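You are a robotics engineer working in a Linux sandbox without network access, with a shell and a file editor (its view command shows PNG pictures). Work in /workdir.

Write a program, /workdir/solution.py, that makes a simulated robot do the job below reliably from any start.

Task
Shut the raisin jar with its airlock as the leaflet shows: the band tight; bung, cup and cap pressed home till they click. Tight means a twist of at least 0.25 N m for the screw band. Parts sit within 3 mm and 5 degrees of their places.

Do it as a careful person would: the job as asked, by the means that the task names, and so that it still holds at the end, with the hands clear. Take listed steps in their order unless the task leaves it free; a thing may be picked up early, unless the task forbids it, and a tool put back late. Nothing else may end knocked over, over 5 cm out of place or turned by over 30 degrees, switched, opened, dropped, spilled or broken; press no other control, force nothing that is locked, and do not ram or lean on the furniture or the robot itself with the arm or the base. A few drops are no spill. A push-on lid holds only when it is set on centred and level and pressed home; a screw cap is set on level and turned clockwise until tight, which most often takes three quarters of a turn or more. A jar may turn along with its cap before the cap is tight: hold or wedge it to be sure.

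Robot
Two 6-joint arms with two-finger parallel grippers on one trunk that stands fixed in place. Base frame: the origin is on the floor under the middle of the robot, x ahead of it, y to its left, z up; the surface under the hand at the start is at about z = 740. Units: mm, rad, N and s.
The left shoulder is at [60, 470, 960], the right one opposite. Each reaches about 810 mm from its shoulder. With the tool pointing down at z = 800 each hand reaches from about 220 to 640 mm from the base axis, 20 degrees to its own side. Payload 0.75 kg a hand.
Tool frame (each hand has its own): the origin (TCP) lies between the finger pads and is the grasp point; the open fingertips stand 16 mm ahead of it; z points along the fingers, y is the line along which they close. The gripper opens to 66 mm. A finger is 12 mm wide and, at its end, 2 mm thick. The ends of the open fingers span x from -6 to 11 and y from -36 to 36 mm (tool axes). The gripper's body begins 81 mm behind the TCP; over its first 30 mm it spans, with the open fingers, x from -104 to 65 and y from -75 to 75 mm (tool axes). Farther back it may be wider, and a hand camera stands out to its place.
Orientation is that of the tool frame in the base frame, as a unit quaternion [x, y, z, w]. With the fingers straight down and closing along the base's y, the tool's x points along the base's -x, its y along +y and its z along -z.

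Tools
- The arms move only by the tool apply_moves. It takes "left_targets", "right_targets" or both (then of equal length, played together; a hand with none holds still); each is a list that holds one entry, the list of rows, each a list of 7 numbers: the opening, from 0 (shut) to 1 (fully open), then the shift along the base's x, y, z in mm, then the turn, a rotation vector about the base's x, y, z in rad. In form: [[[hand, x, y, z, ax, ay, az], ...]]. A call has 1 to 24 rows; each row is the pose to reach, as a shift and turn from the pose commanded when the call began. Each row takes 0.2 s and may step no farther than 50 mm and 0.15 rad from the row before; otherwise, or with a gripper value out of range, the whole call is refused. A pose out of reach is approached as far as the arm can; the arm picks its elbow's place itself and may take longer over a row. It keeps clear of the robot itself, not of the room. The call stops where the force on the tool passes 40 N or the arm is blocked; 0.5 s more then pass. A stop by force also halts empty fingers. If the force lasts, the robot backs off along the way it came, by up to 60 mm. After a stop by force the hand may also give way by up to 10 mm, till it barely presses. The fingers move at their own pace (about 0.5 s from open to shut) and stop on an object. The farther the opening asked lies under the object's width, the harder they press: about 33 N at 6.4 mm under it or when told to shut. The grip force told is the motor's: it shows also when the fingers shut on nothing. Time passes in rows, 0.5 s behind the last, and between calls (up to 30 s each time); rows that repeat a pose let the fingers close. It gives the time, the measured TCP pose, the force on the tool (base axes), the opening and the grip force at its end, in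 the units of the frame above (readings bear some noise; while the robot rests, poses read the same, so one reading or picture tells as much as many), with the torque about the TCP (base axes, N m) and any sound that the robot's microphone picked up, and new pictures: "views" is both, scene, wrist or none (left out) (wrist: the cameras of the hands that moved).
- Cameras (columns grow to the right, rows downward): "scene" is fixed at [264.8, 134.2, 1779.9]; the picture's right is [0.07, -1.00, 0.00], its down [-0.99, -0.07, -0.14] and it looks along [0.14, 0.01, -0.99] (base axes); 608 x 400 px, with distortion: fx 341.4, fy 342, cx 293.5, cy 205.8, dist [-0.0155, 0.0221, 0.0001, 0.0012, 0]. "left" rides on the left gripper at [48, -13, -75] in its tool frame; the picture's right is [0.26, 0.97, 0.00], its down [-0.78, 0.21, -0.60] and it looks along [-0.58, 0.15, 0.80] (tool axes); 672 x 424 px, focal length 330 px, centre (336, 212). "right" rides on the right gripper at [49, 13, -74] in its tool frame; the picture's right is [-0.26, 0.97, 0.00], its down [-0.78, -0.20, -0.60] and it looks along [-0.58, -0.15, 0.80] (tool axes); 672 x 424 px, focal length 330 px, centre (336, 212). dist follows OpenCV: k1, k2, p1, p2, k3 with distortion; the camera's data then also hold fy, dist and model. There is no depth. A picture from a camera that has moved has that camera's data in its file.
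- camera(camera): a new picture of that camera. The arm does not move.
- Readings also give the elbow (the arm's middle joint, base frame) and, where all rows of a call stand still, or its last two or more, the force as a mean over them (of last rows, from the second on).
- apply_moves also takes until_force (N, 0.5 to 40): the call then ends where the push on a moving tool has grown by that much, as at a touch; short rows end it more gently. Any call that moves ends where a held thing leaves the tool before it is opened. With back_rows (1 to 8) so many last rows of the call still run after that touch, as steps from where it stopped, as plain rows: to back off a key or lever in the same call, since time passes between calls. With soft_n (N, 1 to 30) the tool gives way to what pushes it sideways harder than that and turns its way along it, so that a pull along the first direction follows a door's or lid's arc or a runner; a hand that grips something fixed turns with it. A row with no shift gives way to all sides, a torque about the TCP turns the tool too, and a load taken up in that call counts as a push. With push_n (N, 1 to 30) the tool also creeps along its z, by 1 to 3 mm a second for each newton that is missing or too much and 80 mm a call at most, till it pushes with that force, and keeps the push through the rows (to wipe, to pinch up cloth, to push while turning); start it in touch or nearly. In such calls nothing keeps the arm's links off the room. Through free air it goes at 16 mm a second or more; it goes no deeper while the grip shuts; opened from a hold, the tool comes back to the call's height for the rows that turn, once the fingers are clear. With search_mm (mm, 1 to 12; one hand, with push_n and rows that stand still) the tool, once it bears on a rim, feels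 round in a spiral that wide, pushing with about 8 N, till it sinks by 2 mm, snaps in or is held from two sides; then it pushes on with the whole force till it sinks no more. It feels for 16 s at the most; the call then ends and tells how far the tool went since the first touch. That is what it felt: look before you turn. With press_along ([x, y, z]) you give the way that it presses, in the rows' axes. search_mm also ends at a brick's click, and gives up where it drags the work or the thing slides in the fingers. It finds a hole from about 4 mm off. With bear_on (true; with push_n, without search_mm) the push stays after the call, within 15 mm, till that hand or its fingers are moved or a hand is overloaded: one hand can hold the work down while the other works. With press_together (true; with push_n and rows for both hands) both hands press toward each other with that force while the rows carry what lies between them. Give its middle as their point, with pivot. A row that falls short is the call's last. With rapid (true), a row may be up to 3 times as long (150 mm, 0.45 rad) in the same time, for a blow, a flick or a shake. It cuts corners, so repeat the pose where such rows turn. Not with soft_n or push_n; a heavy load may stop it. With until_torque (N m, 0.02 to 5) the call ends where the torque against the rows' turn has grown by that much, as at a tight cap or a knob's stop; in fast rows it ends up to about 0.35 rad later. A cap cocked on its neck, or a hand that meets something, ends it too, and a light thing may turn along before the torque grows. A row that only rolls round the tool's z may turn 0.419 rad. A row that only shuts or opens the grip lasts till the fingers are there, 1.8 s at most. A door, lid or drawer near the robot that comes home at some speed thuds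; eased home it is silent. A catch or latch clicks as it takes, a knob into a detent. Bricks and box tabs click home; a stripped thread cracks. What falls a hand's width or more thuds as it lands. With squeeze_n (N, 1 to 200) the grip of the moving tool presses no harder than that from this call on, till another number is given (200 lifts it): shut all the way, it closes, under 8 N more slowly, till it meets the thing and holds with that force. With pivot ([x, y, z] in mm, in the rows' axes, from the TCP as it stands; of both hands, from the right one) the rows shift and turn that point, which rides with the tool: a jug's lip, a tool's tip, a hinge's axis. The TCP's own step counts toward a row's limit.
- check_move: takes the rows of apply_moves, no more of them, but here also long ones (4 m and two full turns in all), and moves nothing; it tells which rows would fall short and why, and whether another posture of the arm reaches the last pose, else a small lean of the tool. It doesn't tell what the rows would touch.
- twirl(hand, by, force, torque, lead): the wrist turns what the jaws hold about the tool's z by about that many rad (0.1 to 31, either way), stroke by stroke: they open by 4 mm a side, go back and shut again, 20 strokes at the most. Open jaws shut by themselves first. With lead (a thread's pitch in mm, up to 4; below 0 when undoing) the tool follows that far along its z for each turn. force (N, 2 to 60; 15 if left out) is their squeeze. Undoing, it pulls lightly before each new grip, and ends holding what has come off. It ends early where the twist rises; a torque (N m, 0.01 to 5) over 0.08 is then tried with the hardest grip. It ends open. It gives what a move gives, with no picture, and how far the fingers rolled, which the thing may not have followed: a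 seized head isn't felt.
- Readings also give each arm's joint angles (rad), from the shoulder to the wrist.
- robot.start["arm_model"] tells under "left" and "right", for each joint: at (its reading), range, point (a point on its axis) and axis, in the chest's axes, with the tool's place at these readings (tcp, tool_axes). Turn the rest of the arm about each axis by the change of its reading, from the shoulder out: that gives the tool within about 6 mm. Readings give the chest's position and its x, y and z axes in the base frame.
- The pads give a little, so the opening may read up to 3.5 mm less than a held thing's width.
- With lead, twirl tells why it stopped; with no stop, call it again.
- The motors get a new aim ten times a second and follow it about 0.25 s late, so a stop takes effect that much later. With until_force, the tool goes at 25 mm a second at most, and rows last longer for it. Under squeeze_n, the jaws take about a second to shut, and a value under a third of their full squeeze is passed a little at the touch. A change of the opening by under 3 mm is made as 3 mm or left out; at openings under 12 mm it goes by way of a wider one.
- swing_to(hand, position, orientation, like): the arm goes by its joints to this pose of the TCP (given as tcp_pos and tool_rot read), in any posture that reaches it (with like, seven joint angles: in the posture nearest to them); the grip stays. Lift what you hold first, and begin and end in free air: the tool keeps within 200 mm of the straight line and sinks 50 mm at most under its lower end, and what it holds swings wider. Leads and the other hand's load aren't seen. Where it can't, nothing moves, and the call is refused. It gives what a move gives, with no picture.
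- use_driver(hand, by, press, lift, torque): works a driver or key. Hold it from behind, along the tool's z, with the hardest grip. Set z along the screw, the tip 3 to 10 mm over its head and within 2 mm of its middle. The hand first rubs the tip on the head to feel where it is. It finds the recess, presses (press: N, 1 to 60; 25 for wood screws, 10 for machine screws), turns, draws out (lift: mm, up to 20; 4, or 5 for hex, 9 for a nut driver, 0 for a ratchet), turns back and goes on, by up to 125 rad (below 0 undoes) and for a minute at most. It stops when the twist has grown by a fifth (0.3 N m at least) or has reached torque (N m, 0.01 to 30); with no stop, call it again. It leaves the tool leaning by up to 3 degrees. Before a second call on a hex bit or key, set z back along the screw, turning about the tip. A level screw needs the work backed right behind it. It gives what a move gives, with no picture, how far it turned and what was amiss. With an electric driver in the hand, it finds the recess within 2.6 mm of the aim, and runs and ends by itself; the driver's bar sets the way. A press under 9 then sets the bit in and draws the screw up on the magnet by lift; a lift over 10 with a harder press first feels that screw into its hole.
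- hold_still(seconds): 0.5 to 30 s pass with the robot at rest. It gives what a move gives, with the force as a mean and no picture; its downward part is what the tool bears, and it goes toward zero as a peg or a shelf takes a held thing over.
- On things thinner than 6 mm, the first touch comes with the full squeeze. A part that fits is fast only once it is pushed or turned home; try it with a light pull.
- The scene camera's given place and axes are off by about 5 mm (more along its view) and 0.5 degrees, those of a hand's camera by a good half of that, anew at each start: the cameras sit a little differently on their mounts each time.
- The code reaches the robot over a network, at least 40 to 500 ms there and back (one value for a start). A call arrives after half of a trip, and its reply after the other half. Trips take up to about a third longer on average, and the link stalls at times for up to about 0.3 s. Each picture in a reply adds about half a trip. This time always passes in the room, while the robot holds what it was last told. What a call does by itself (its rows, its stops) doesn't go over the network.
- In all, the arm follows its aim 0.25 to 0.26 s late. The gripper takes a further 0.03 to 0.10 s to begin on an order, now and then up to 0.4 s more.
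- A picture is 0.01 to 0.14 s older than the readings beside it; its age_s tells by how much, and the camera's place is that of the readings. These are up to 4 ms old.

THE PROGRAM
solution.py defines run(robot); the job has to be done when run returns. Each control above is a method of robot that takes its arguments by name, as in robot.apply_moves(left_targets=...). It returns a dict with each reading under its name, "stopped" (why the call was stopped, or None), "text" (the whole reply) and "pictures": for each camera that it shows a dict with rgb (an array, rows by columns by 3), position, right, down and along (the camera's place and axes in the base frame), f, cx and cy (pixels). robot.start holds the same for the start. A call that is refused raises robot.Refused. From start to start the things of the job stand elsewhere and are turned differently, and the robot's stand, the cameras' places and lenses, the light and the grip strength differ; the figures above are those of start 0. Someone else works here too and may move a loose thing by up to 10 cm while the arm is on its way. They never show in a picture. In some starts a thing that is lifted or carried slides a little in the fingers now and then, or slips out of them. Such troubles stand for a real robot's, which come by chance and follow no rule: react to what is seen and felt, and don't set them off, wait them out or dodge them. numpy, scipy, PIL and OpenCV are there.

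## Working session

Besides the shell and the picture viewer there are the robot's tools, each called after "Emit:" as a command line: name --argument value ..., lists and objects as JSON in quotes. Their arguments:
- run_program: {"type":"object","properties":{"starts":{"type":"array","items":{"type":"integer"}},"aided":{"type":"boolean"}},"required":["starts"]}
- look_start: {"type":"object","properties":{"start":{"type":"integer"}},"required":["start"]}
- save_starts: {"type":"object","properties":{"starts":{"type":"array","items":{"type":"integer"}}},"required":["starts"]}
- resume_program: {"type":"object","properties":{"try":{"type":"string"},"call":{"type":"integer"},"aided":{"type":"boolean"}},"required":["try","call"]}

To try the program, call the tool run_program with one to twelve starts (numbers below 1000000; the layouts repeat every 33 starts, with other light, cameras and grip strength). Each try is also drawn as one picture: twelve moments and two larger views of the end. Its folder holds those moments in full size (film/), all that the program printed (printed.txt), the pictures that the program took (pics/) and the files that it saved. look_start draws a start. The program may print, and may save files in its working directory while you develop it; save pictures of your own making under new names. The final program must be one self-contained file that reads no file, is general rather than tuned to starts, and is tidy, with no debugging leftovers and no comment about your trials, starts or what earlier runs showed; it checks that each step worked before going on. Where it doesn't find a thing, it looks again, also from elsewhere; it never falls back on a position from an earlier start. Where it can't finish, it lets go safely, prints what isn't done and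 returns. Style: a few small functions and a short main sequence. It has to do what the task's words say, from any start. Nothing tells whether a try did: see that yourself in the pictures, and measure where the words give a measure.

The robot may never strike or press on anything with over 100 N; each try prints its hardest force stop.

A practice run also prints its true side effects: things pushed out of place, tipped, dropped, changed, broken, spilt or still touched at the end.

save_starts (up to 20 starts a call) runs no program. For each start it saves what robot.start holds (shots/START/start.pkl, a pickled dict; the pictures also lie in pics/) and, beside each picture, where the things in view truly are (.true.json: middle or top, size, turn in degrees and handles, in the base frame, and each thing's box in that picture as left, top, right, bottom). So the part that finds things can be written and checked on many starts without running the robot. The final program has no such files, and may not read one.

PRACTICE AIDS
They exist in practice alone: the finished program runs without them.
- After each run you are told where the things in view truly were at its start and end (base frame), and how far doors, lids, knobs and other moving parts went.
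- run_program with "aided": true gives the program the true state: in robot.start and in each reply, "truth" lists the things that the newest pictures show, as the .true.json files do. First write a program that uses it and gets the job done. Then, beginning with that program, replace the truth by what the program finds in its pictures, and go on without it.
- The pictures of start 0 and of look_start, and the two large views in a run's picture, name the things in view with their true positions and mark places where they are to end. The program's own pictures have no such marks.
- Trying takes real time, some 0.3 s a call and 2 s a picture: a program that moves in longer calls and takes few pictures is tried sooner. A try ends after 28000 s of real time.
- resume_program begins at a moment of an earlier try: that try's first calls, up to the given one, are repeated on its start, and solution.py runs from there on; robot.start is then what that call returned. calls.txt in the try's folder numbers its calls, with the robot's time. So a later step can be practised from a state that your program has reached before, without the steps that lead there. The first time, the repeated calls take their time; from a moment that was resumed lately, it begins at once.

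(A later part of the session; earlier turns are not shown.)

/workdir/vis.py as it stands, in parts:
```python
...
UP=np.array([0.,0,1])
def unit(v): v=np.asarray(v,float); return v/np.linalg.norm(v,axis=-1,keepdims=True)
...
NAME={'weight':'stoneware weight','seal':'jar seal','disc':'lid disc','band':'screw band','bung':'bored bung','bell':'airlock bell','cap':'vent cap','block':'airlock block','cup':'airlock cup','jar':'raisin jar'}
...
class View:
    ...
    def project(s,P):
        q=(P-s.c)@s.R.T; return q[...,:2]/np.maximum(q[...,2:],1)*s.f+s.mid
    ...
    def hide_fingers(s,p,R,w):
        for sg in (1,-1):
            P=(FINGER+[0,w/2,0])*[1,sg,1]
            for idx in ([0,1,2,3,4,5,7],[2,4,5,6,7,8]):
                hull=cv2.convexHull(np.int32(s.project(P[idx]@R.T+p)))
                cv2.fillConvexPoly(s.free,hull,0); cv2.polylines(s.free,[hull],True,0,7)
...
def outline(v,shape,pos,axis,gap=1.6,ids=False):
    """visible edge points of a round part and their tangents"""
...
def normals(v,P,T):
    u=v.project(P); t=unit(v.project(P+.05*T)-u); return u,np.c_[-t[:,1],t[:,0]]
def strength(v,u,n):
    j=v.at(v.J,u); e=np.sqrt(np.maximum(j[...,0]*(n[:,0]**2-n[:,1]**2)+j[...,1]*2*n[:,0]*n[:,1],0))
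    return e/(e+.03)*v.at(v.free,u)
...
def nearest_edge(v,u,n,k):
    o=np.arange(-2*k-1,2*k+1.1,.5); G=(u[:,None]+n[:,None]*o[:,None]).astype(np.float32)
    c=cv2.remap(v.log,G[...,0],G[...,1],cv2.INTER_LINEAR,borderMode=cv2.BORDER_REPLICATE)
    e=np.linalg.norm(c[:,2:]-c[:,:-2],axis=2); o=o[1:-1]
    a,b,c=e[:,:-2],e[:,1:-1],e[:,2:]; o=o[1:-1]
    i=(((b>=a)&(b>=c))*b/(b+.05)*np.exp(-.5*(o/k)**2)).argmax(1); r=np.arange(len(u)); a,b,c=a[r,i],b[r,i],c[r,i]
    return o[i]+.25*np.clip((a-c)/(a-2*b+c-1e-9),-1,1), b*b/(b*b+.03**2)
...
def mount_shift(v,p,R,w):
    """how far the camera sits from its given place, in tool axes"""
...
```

```bash
cd /workdir; cat runs/008_start5/out.txt | sed 's/  */ /g' | cut -c1-120
```

```text
posture [-0.9 0.58 1.47 -0. 1.1 0. ]
1 2 0 [-5.2 2.7 8.7 -3. -6. -5.7] [-3.4 -0.2 -3.5] [0.0, -0.3, 2.6]
1 2 0 [-4.8 3. 7.5 -5. -6. -2.6] [-3.3 -0.6 -3.3] [0.2, -0.4, 2.3]
1 2 0 [-3.2 3.4 6.9 -3. -4.9 -1. ] [-2.5 0.1 -3.3] [0.6, -0.9, 2.2]
1 6 0 [-6.2 7.9 3.7 -0.9 -0.9 -7.6] [-3.3 -0.4 -4.4] [-2.4, 1.4, 1.4]
1 6 0 [-5.4 5. 4.7 -4. -2.5 -5.4] [-3.3 -0.7 -3.4] [-1.1, -1.6, 2.5]
1 6 0 [-5.9 8.3 -0.8 -1.9 0.6 -4.2] [-2.6 -1.4 -3.4] [-0.1, -1.0, 2.8]
1 6 3 [-6.2 3.8 7.3 1.1 -4. -8.6] [-3.2 0. -3.6] [-0.9, -0.8, 2.3]
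1 6 3 [-6.7 7. 2.2 0. -4.7 -5.9] [-2.5 -1.5 -3.6] [-0.8, 0.2, 2.1]
1 6 3 [-5.5 6.4 7.7 0.1 -0.7 -2.9] [-3.7 0.9 -4.8] [-2.0, 0.7, 2.0]
1 18 0 [-2.9 4.8 6.1 -1.9 -2.8 2.4] [-2.4 0.5 -3.7] [0.8, 0.2, 2.8]
1 18 0 [-5.5 8.9 7. -2.8 -1.5 2.9] [-4. 0.4 -5.7] [-2.7, 1.8, 0.4]
1 18 0 [-4.5 7.5 6.2 -2.8 0.6 -0.6] [-3.7 0.7 -4.9] [-1.3, 2.0, 0.7]
 wait [-4.5 8.9 7.8 -1.8 0.3 -1. ] [-3.9 1.3 -5.9] [-1.8, 0.9, 2.2]
-1 2 0 [ 4.3 28.2 14.2 2. 0.6 8.7] [ -2.9 7.2 -15.8] [2.3, -2.4, -3.3]
-1 2 0 [ 5.6 29.7 18.2 6. -3.2 3.6] [ -2.4 8.6 -17.5] [0.9, -0.2, -4.4]
-1 2 0 [ 2.4 27.7 17.1 6.9 2.6 -0. ] [ -3.7 8.3 -16.3] [1.8, -0.2, -4.1]
-1 6 0 [ 6. 30.8 13.6 3.1 1.1 7.1] [ -2.3 7.9 -16.8] [1.4, -0.4, -4.0]
-1 6 0 [ 5. 30.9 12.9 1.2 5.4 9.7] [ -3.3 7.9 -16.6] [0.5, -0.4, -3.0]
-1 6 0 [ 8.6 29.6 14.6 -0.8 4.1 7.1] [ -2.5 8.8 -16.5] [1.1, -0.4, -4.1]
-1 6 3 [ 8.3 28. 13.8 -2.9 5.7 8.7] [ -2.8 8.4 -15.6] [0.5, 0.2, -3.6]
-1 6 3 [ 4.9 27.6 13.2 -1.1 3.1 4.5] [ -3.2 7.1 -15.3] [-0.5, 0.9, -3.9]
-1 6 3 [ 5.1 32. 13.1 3. 0.4 4.5] [ -2.5 7.5 -17.2] [0.0, 0.2, -3.8]
-1 18 0 [ 7.5 29.4 12.2 -2. 4.1 4.8] [ -2.5 7.7 -15.8] [1.3, 1.7, -4.2]
-1 18 0 [ 3. 29.3 12. 2.8 4.3 -2. ] [ -3.3 7. -15.7] [2.8, -1.5, -4.5]
-1 18 0 [ 4.3 28.1 11.9 1.7 -1.5 1.6] [ -2.2 6.2 -15.2] [3.2, -2.4, -4.4]
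 wait [ 3.2 25.1 14. 1.6 -5.2 0.6] [ -2.4 5.7 -14.5] [3.3, -2.2, -2.9]
dither [ 0.1 17.4 8.3 3.4 0.2 -0.7] [-2.2 3.8 -9.7] [1.8, -1.1, -0.6]
dither [ 0.3 21.1 6.4 -0.5 1.1 1.3] [ -2.6 3.3 -10.8] [0.5, -1.2, -1.0]
dither [-0.7 14.2 5.5 -1.7 1.7 2.6] [-2.6 2.3 -7.6] [0.3, -0.6, -0.2]
posture [-0.77 0.88 0.88 -0. 1.39 -0. ]
1 2 0 [-3.3 5.4 7. -1.2 -4.2 -6.3] [-2.3 -0.5 -4.9] [0.7, -1.0, 2.7]
1 2 0 [-1.8 8.1 5.5 -5.4 -0.6 0.4] [-2.7 -0.2 -5.9] [0.8, -0.5, 2.1]
1 2 0 [-3.6 8. 8.4 -3.1 -9. 0. ] [-2.4 -1.2 -6.7] [0.4, 0.3, 1.8]
1 6 0 [-4.6 9.3 6. -2.8 -3.5 -2.8] [-3.1 -1.1 -6.7] [-3.3, 1.8, 1.6]
1 6 0 [-6.7 6.4 18.8 -2.4 -8.9 -0.5] [-5.3 -0.4 -8.9] [0.2, -1.3, 1.1]
1 6 0 [-7.4 6.3 5.9 -1.2 -4.1 -8.6] [-3.7 -2.2 -5.1] [-0.3, -1.4, 2.1]
1 6 3 [-3.9 8.1 8.6 -1.6 -2.2 -2.4] [-3.3 -0.1 -6.8] [1.1, -0.5, 2.5]
1 6 3 [-5.1 2.3 18.7 -2.8 -9.1 -1.5] [-4.5 -0.1 -6.7] [-0.3, 0.1, 1.4]
1 6 3 [-6. 7.4 5. -3.1 -5. -6.8] [-3.2 -2.2 -5.4] [-0.3, -0.3, 1.5]
1 18 0 [-6.2 9.7 8.4 -0.5 -1.1 -1.2] [-4.2 -0.6 -7.6] [-3.6, 3.2, 0.5]
1 18 0 [-7.8 8.6 6. 0.6 -5.6 -6.7] [-3.5 -2.2 -6.3] [-2.6, 1.4, 1.8]
1 18 0 [-5.6 13.1 0.7 -2.4 2.6 -3.9] [-3.5 -1.4 -7.1] [-3.0, 2.9, 0.8]
 wait [-4.5 13.3 3.6 -2.4 -0.6 -2.9] [-3.2 -0.9 -8.1] [0.7, -0.1, 1.6]
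-1 2 0 [ 3. 40.6 16.1 4.9 1.3 5.7] [ -3.6 7. -26. ] [1.5, -1.7, -3.3]
-1 2 0 [ 6.9 37.4 17. 2. 0.2 7.7] [ -2.4 7.9 -24.6] [0.7, 0.0, -4.4]
-1 2 0 [ 4.8 37.5 19. 0.3 1.8 4.1] [ -4. 7.5 -25.2] [1.6, -1.8, -3.6]
-1 6 0 [ 4.6 33.9 19.3 3.7 2.1 3.2] [ -3.5 7.8 -23.4] [2.3, -1.9, -3.1]
-1 6 0 [ 5.9 32.5 13.3 1.2 -0.1 8.7] [ -1.8 6.4 -21. ] [5.7, -5.2, -1.9]
-1 6 0 [ 5.2 38.7 13.8 2.9 4.8 2.1] [ -3. 7.5 -24.3] [1.9, -1.6, -4.9]
-1 6 3 [ 4.7 36.5 15.8 4.5 1.1 3.1] [ -2.7 7.3 -23.8] [3.0, -0.8, -3.5]
-1 6 3 [ 5.3 34. 19.8 2. 0.8 7.9] [ -3.4 7.7 -23.6] [2.0, -0.9, -3.5]
-1 6 3 [ 4.9 32.9 22.8 4.4 -2.2 1.5] [ -3.3 8. -23.9] [1.4, -0.5, -3.3]
-1 18 0 [ 5.9 32.5 12. 1.5 -5.2 2.3] [ -0.8 5.5 -20.7] [9.3, -8.7, -1.7]
-1 18 0 [ 6.4 36.6 13.1 3.4 1.1 5.1] [ -1.7 7.3 -23.1] [2.2, -1.7, -3.4]
-1 18 0 [ 5.7 37.7 11.9 2.6 3.1 1.9] [ -2.2 7. -23.3] [0.5, 0.1, -4.7]
 wait [ 4. 35.1 10.1 4.1 3.9 2.5] [ -2.2 6.2 -21.4] [1.1, -1.3, -3.3]
dither [ 0.8 18.9 9.7 1.7 4.5 1.7] [ -2.8 3.8 -12.8] [-3.4, 3.2, -0.8]
dither [-1.7 22.6 8.9 0.1 5.3 -0.5] [ -4.1 2.8 -14.5] [-5.4, 4.6, -1.9]
dither [-1.7 20.6 16. 2.9 -0.9 3.3] [ -4.1 3.5 -15.5] [-1.9, 0.7, -1.2]
posture [-0.87 0.72 0.91 -0. 1.21 0. ]
1 2 0 [-6.4 9.2 5.3 -3.1 -2.6 -7.3] [-3.5 -2.3 -6.9] [0.0, -1.1, 2.1]
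1 2 0 [-6.8 11.8 -2.1 -1.8 0.2 -9.8] [-2.8 -3.1 -5.9] [-0.9, -0.7, 2.8]
1 2 0 [-6.2 8.7 1.9 -2.9 1.2 -9. ] [-3.4 -2.2 -5.6] [0.4, -1.8, 3.1]
1 6 0 [ -4.4 3.5 16.6 -2.8 -10. -5.4] [-3.3 -0.7 -7.3] [-1.2, -1.0, 2.4]
1 6 0 [-6.8 12.7 -2.6 -1.3 7.2 -6.3] [-3.5 -2.1 -6.6] [-3.4, 2.7, 0.7]
1 6 0 [-5. 6. 8.6 -4.5 -2.6 0.7] [-3.6 -1.4 -6.3] [0.6, -0.8, 2.4]
1 6 3 [-4.9 6.8 11.8 0.3 -2.3 -0.2] [-3.3 -0.2 -7.9] [-3.2, 2.7, 0.3]
1 6 3 [-4.3 6.4 13.6 -3.7 -5.3 1.3] [-3.5 -0.6 -8.1] [0.7, -2.6, 2.8]
1 6 3 [-5. 5.8 10.8 -4.2 -4.6 -1.2] [-3.6 -1.3 -6.8] [-0.1, -1.6, 2.2]
1 18 0 [-5.8 6.8 8.7 -4.9 -1.8 -1.9] [-4.1 -1.6 -6.8] [-0.2, -0.7, 1.8]
1 18 0 [-6. 5.1 11.4 -1.4 -5.4 -0.9] [-3.6 -1.3 -6.6] [-1.9, 2.5, 1.0]
1 18 0 [-5. 7.1 8. -2.3 -2.4 -1.6] [-3.2 -1.2 -6.7] [0.5, -1.5, 3.2]
 wait [-4.8 8.1 10. -1.9 -5.2 -4.2] [-3. -1.2 -7.8] [-1.1, 0.0, 1.8]
-1 2 0 [ 4.6 31.2 23.1 4. 2.4 5.8] [ -0.9 6.2 -25.7] [1.0, -0.6, -3.3]
-1 2 0 [ 3.2 35.7 13.3 1. 4.2 7.8] [ -0.7 3.9 -24.9] [-0.5, 0.1, -3.9]
-1 2 0 [ 5.2 34. 23.7 0.1 1.9 7.4] [ -1.2 6. -27.4] [1.2, -1.1, -4.0]
-1 6 0 [ 5.1 35.6 15.7 7.3 4.5 1. ] [ 0.6 5.8 -25.7] [1.3, -1.3, -3.4]
-1 6 0 [ 6.4 35.3 18.1 0.4 6.2 3.9] [ -0.4 6.1 -26.4] [1.7, -0.9, -3.5]
-1 6 0 [ 3.8 34.4 18.7 9.8 3.5 -2.7] [ 0.1 6. -26. ] [1.7, -1.2, -3.4]
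-1 6 3 [ 2.6 38.6 5.9 4.6 7.8 1.9] [ 0.2 3.4 -24.1] [0.3, 0.0, -4.4]
-1 6 3 [ 2.1 37.4 6.2 6.7 5. -0.9] [ 0.6 3.1 -23.4] [4.3, -5.3, -0.5]
-1 6 3 [ 5.2 36.7 10.7 1.7 5.9 0.6] [ 0.4 4.5 -24.6] [2.7, -1.2, -2.2]
-1 18 0 [ 6.1 36.4 16.6 5.1 2. 2.6] [ 0.9 5.7 -26.3] [0.8, -0.2, -3.4]
-1 18 0 [ 6.8 35.3 10.9 2.9 8. 3.8] [ 1. 5.6 -24. ] [0.0, 0.8, -3.6]
-1 18 0 [ 3.8 36.4 9.3 0.1 6.7 -0.4] [ -0.3 3.7 -24. ] [4.7, -4.4, -1.9]
 wait [ 3.3 30.9 13.3 1.8 -0.1 -0.4] [ 0. 3.4 -22. ] [5.1, -5.2, -0.6]
dither [-1.1 24. 8.5 -2.6 2.9 0.7] [ -2.2 0.9 -16.6] [-0.6, 0.6, -1.4]
dither [ 1.8 13. 15.4 -1.5 -1.2 1.5] [ -1.3 2.7 -12.7] [-3.1, 3.7, -1.0]
dither [ 1.3 25.7 4.2 -0.1 -0.2 -1.1] [ 0.2 0.9 -15.9] [4.0, -3.6, -0.2]
```

```bash
cd /workdir
cat > ba.py <<'EOF'
from vis import *; import pickle,glob,sys
import vis
MOUNT={h:(np.array([48.4,s*12.8,-74.8]),np.array([[-s*.2565,.9666,0],[-.7755,-s*.206,-.5968],[-.5769,-s*.1528,.8024]])) for h,s in (('left',-1),('right',1))}
def toolpose(pic,h):
    R=np.array([pic['right'],pic['down'],pic['along']]).T@MOUNT[h][1]; return pic['position']-R@MOUNT[h][0],R
def load(pats):
    out=[]
    for f in sorted(sum([glob.glob(p) for p in pats],[])):
        L=[e for e in pickle.load(open(f,'rb')) if e['cam']!='scene']; sh={}
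        for h in MOUNT:
            a=[mount_shift(View(e['r']['pictures'][h]),*toolpose(e['r']['pictures'][h],h),66)[0] for e in L if e['cam']==h][:5]
            if a: sh[h]=np.median(a,0); print(f,h,sh[h].round(2),np.std(a,0).round(2))
        for e in L:
            h=e['cam']; pic=e['r']['pictures'][h]; p,R=toolpose(pic,h)
            T={t['name']:t for t in e['r']['truth']}
            out.append(dict(f=f,h=h,pic=pic,p=p,R=R,sh=sh[h],tag={b:a for a,b in NAME.items()}.get(e['tag'],e['tag']),T={n:T[NAME[n]] for n in NAME if NAME[n] in T}))
    return out
def view(e):
    v=View(e['pic'],e['R']@e['sh']); v.hide_fingers(e['p'],e['R'],66); return v
if __name__=='__main__':
    D=load(['runs/005_*/log.pkl','runs/007_*/log.pkl']); pickle.dump(D,open('tmp/D.pkl','wb')); print(len(D))
EOF
python3 ba.py; cat > ba2.py <<'EOF'
from ba import *
D=pickle.load(open('tmp/D.pkl','rb'))
SH={'weight':[[0,20.8,0,11],[0,7.5,11,23]],'seal':[[19,22,0,6],[19,27,6,9.5]],'disc':[[8,17.5,0,6],[8,27,6,9],[8.8,12.5,9,21]],
 'band':[[28,31,0,18],[20,31,18,21]],'bung':[[4,7,0,11],[5,12.5,11,19]],'bell':[[0,10,0,30]],'cap':[[0,19.5,0,12]],'block':[[4.5,24,0,20]]}
def objs(e): return [(n,np.array([*e['T'][n]['centre'][:2],740.])) for n in SH if n in e['T']]
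def setpose(v,e): v.c=e['c'].copy(); v.R=e['Rc'].copy()
V=[]
for e in D:
    v=view(e); v.solids=[([(0,41,0,118)],np.array([*e['T']['jar']['centre'][:2],740.]),UP)] if 'jar' in e['T'] else []
    if 'cup' in e['T']: v.solids.append(([(0,40,0,32)],np.array([*e['T']['cup']['centre'][:2],740.]),UP))
    O=objs(e); PT=[outline(v,SH[n],c,UP,2.5) for n,c in O]
    if sum(len(p[0])>25 for p in PT)<2: continue
    # coarse: rotation and shift about the tcp
    P=np.vstack([p[0] for p in PT]);T=np.vstack([p[1] for p in PT]); u,n=normals(v,P,T); rng=np.random.default_rng(0); x=np.zeros(6)
    for sc in (1,.6,.35,.2,.1):
        X=x+rng.normal(size=(2500,6))*np.array([4,4,4,.025,.025,.015])*sc; X[0]=x
        Q=P+X[:,None,:3]+np.cross(X[:,None,3:],P-e['p']); s=strength(v,v.project(Q),n).mean(1); x=X[s.argmax()]
    Rm=Rot.from_rotvec(x[3:]).as_matrix(); e['c']=Rm.T@(v.c-e['p']-x[:3])+e['p']; e['Rc']=v.R@Rm; e['off']={n:np.zeros(2) for n,_ in O}; e['c0']=v.c.copy(); e['R0']=v.R.copy(); V.append((e,v))
print(len(V))
for it,k in enumerate((4,3,3,2,2,2,1.5,1.5,1.2,1.2,1.2)):
    idx={}; 
    for n in SH:
        for t in range(len(SH[n])):
            for j in range(4): idx[n,t,j]=len(idx)
    H=np.eye(len(idx))*1.; b=np.zeros(len(idx)); keep=[]
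    for e,v in V:
        setpose(v,e); O=objs(e); JJ=[];DD=[];WW=[]; m=6+2*len(O)
        for oi,(nm,c) in enumerate(O):
            c=c+np.r_[e['off'][nm],0]; P,T,I=outline(v,SH[nm],c,UP,ids=True)
            if len(P)<25 or np.linalg.norm(c-v.c)>330: continue
            u,n=normals(v,P,T); d,w=nearest_edge(v,u,n,k); g=lambda m_:((v.project(P+1e-3*m_)-u)*n).sum(1)*1e3
            J=np.zeros((len(P),m+len(idx)))
            for a in range(3): J[:,a]=g(np.eye(3)[a]); J[:,3+a]=g(np.cross(np.eye(3)[a],P-e['p']))
            J[:,6+2*oi:8+2*oi]=J[:,:2]; gr=g(unit((P-c)*[1,1,0]))
            for i in range(len(P)):
                t,j=divmod(I[i],10); J[i,m+idx[nm,t,0 if j==2 else 1]]=gr[i]
                if j<3: J[i,m+idx[nm,t,2 if j==1 else 3]]=J[i,2]
            JJ.append(J);DD.append(d);WW.append(w/(1+(d/(k/2.5))**2)**2)
        if not JJ: e['q']=0; continue
        J=np.vstack(JJ);d=np.concatenate(DD);w=np.concatenate(WW); e['q']=w.mean(); e['n']=len(JJ)
        A=J.T@(J*w[:,None]); r=J.T@(w*d); pr=np.r_[[.01]*3,[50]*3,[10]*(m-6)]; A[:m,:m]+=np.diag(pr); r[6:m]-=10*np.concatenate([e['off'][n] for n,_ in O])
        Ai=np.linalg.inv(A[:m,:m]); keep.append((e,O,Ai,A[:m,m:],r[:m]))
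        if e['q']>.3 and it>1: H+=A[m:,m:]-A[m:,:m]@Ai@A[:m,m:]; b+=r[m:]-A[m:,:m]@Ai@r[:m]
    ds=np.linalg.solve(H,b)
    for (n,t,j),i in idx.items(): SH[n][t][j]+=ds[i]
    for e,O,Ai,B,r in keep:
        x=Ai@(r-B@ds); Rm=Rot.from_rotvec(x[3:6]).as_matrix(); e['c']=Rm.T@(e['c']-e['p']-x[:3])+e['p']; e['Rc']=e['Rc']@Rm
        for oi,(nm,c) in enumerate(O): e['off'][nm]+=x[6+2*oi:8+2*oi]
    print(it,np.percentile([e['q'] for e,v in V],[10,50,90]).round(2))
for n in SH: print(n,np.round(SH[n],2).tolist())
pickle.dump(([e for e,v in V],SH),open('tmp/D2.pkl','wb'))
EOF
time python3 ba2.py
```

```text
runs/005_start0/log.pkl left [-0.89  0.93 -1.9 ] [0.01 0.   0.03]
runs/005_start0/log.pkl right [ 0.66 -0.28 -7.09] [0.01 0.01 0.02]
runs/007_start10/log.pkl left [-0.41  2.02  1.8 ] [0.01 0.   0.03]
runs/007_start10/log.pkl right [0.07 3.51 1.34] [0.06 0.01 0.2 ]
runs/007_start17/log.pkl left [-4.73  1.58  0.51] [0.01 0.01 0.04]
runs/007_start17/log.pkl right [-2.78  2.21  0.93] [0.03 0.06 0.8 ]
runs/007_start20/log.pkl left [-1.99  2.72  3.83] [0.05 0.03 0.18]
runs/007_start20/log.pkl right [ 0.28  0.65 -1.56] [0.01 0.01 0.03]
runs/007_start26/log.pkl left [1.51 2.35 0.97] [0.01 0.01 0.05]
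runs/007_start26/log.pkl right [-3.92 -1.44  5.93] [0.03 0.01 0.03]
runs/007_start3/log.pkl left [-1.97 -0.42  0.68] [0.01 0.01 0.02]
runs/007_start3/log.pkl right [-3.89  0.06  3.2 ] [0.03 0.02 0.27]
runs/007_start32/log.pkl left [ 3.06 -1.22 -2.78] [0.02 0.02 0.06]
runs/007_start32/log.pkl right [ 0.69  0.61 -0.05] [0.01 0.01 0.02]
runs/007_start5/log.pkl left [ 2.03 -0.31 -2.46] [0.01 0.01 0.1 ]
runs/007_start5/log.pkl right [-0.81 -1.    3.41] [0.03 0.01 0.19]
runs/007_start6/log.pkl left [-1.96  3.74  3.66] [0.01 0.   0.02]
runs/007_start6/log.pkl right [-0.86  1.11 -1.39] [0.01 0.01 0.05]
105
77
0 [0.41 0.56 0.69]
1 [0.4  0.58 0.74]
2 [0.41 0.62 0.76]
3 [0.35 0.57 0.73]
4 [0.36 0.61 0.76]
5 [0.38 0.63 0.77]
6 [0.33 0.57 0.72]
7 [0.33 0.57 0.71]
8 [0.28 0.52 0.66]
9 [0.3  0.53 0.66]
10 [0.3  0.53 0.66]
weight [[0.0, 20.79, 0.54, 10.4], [0.0, 7.77, 11.77, 22.47]]
seal [[19.41, 22.09, 0.75, 5.15], [19.06, 26.72, 6.05, 9.35]]
disc [[8.62, 18.48, 0.57, 5.16], [7.37, 26.9, 6.09, 9.07], [9.07, 13.05, 9.21, 21.13]]
band [[28.0, 30.41, -0.3, 17.98], [19.79, 30.13, 17.78, 21.04]]
bung [[4.29, 7.65, 1.22, 10.34], [5.47, 12.85, 10.67, 19.34]]
bell [[0.0, 9.55, 0.35, 29.49]]
cap [[0.0, 19.16, 0.33, 11.8]]
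block [[4.14, 23.92, 0.37, 19.98]]
real	0m32.576s
user	0m35.886s
sys	0m2.315s
```

```bash
cd /workdir && ls && cat kin.py
```

```text
ba.py
ba2.py
ex1.py
ex2.py
ex3.py
ex4.py
ex5.py
fing.py
fing2.py
kin.py
lib0.py
pics
runs
sheet.py
shots
solution.py
start0
t1.py
tmp
vis.py
import numpy as np
from scipy.spatial.transform import Rotation as Rot
SHOULDER={'left':np.array([60.,470,960]),'right':np.array([60.,-470,960])}
UPPER,FORE,HAND=np.hypot(60,300),300.,200.
def rz(a): c,s=np.cos(a),np.sin(a); return np.array([[c,-s,0],[s,c,0],[0,0,1]])
def ry(a): c,s=np.cos(a),np.sin(a); return np.array([[c,0,s],[0,1,0],[-s,0,c]])
def fk(side,q):
    F=rz(q[0])@ry(q[1]+q[2]); R=F@rz(q[3])@ry(q[4])@rz(q[5])
    return SHOULDER[side]+UPPER*(rz(q[0])@ry(q[1]))[:,2]+FORE*F[:,2]+HAND*R[:,2],R
def ik(side,p,R):
    w=p-HAND*R[:,2]-SHOULDER[side]; c=(w@w-UPPER**2-FORE**2)/(2*UPPER*FORE)
    bend=np.arccos(np.clip(c,-1,1)); az=np.arctan2(w[1],w[0])
    lift=np.arctan2(np.hypot(w[0],w[1]),w[2])-np.arctan2(FORE*np.sin(bend),UPPER+FORE*np.cos(bend))
    M=(rz(az)@ry(lift+bend)).T@R; s=1 if M[0,2]>=0 else -1
    return np.array([az,lift,bend,np.arctan2(s*M[1,2],s*M[0,2]),s*np.arccos(np.clip(M[2,2],-1,1)),np.arctan2(s*M[2,1],-s*M[2,0])])
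def tool_rot(az,tilt=0,roll=0): return rz(az)@ry(np.pi-tilt)@rz(roll)
def azim(h,p): d=np.asarray(p)[:2]-SHOULDER[h][:2]; return np.arctan2(d[1],d[0])
class Arm:
    def __init__(s,robot,side):
        s.robot=robot; s.side=side; s.opening=1.; s.note(robot.start)
    def note(s,r):
        s.r=r; s.pos=np.array(r[s.side+'_tcp_pos']); s.rot=Rot.from_quat(r[s.side+'_tool_rot']).as_matrix(); s.width=r[s.side+'_gripper_width']; return r
    def rows(s,rows,**k):
        return s.note(s.robot.apply_moves(**{s.side+'_targets':[[[float(s.opening),*map(float,r)] for r in rows]]},**k))
    def through(s,poses,step=40.,**k):
        pts=[(s.pos,s.rot)]
        for p,R in poses:
            p0,R0=pts[-1]; rv=Rot.from_matrix(R@R0.T).as_rotvec(); n=int(max(np.linalg.norm(p-p0)/step,np.linalg.norm(rv)/.13))+1
            pts+=[(p0+(p-p0)*i/n,Rot.from_rotvec(rv*i/n).as_matrix()@R0) for i in range(1,n+1)]
        for i in range(0,len(pts)-1,24):
            p0,R0=pts[i]; r=s.rows([[*(p-p0),*Rot.from_matrix(R@R0.T).as_rotvec()] for p,R in pts[i+1:i+25]],**k)
            if r['stopped']: print('stopped',r['stopped']); break
        return r
    def settle(s,p,R,way=(0,0,-1),tries=3,tol=.8,log=None):
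        q=ik(s.side,p,R); sg=np.where(ik(s.side,p+8*np.array(way),R)-q>-1e-4,1,-1)
        back=np.array([.014,.025,.025,.02,.02,.02])*sg
        for _ in range(tries):
            pre=fk(s.side,q-back); mid=fk(s.side,q-back*.4)
            s.through([pre,pre,mid,(p,R)])
            e=p-s.pos
            if log is not None: log.append(np.r_[e,np.degrees(Rot.from_matrix(R@s.rot.T).as_rotvec())])
            if np.linalg.norm(e)<tol: break
if __name__=='__main__':
    import pickle
    for e in pickle.load(open('runs/005_start0/log.pkl','rb'))[::3]:
        h=e['cam']; j=np.array(e['last'][h+'_joint angles'])[[0,1,3,4,5,6]]*([-1,1,1,-1,1,-1] if h=='left' else 1)+[0,.1974,-.1974,0,0,0]
        p=np.array(e['last'][h+'_tcp_pos']);R=Rot.from_quat(e['last'][h+'_tool_rot']).as_matrix()
        print((fk(h,j)[0]-p).round(1),(ik(h,p,R)-j).round(3),j.round(2))
```

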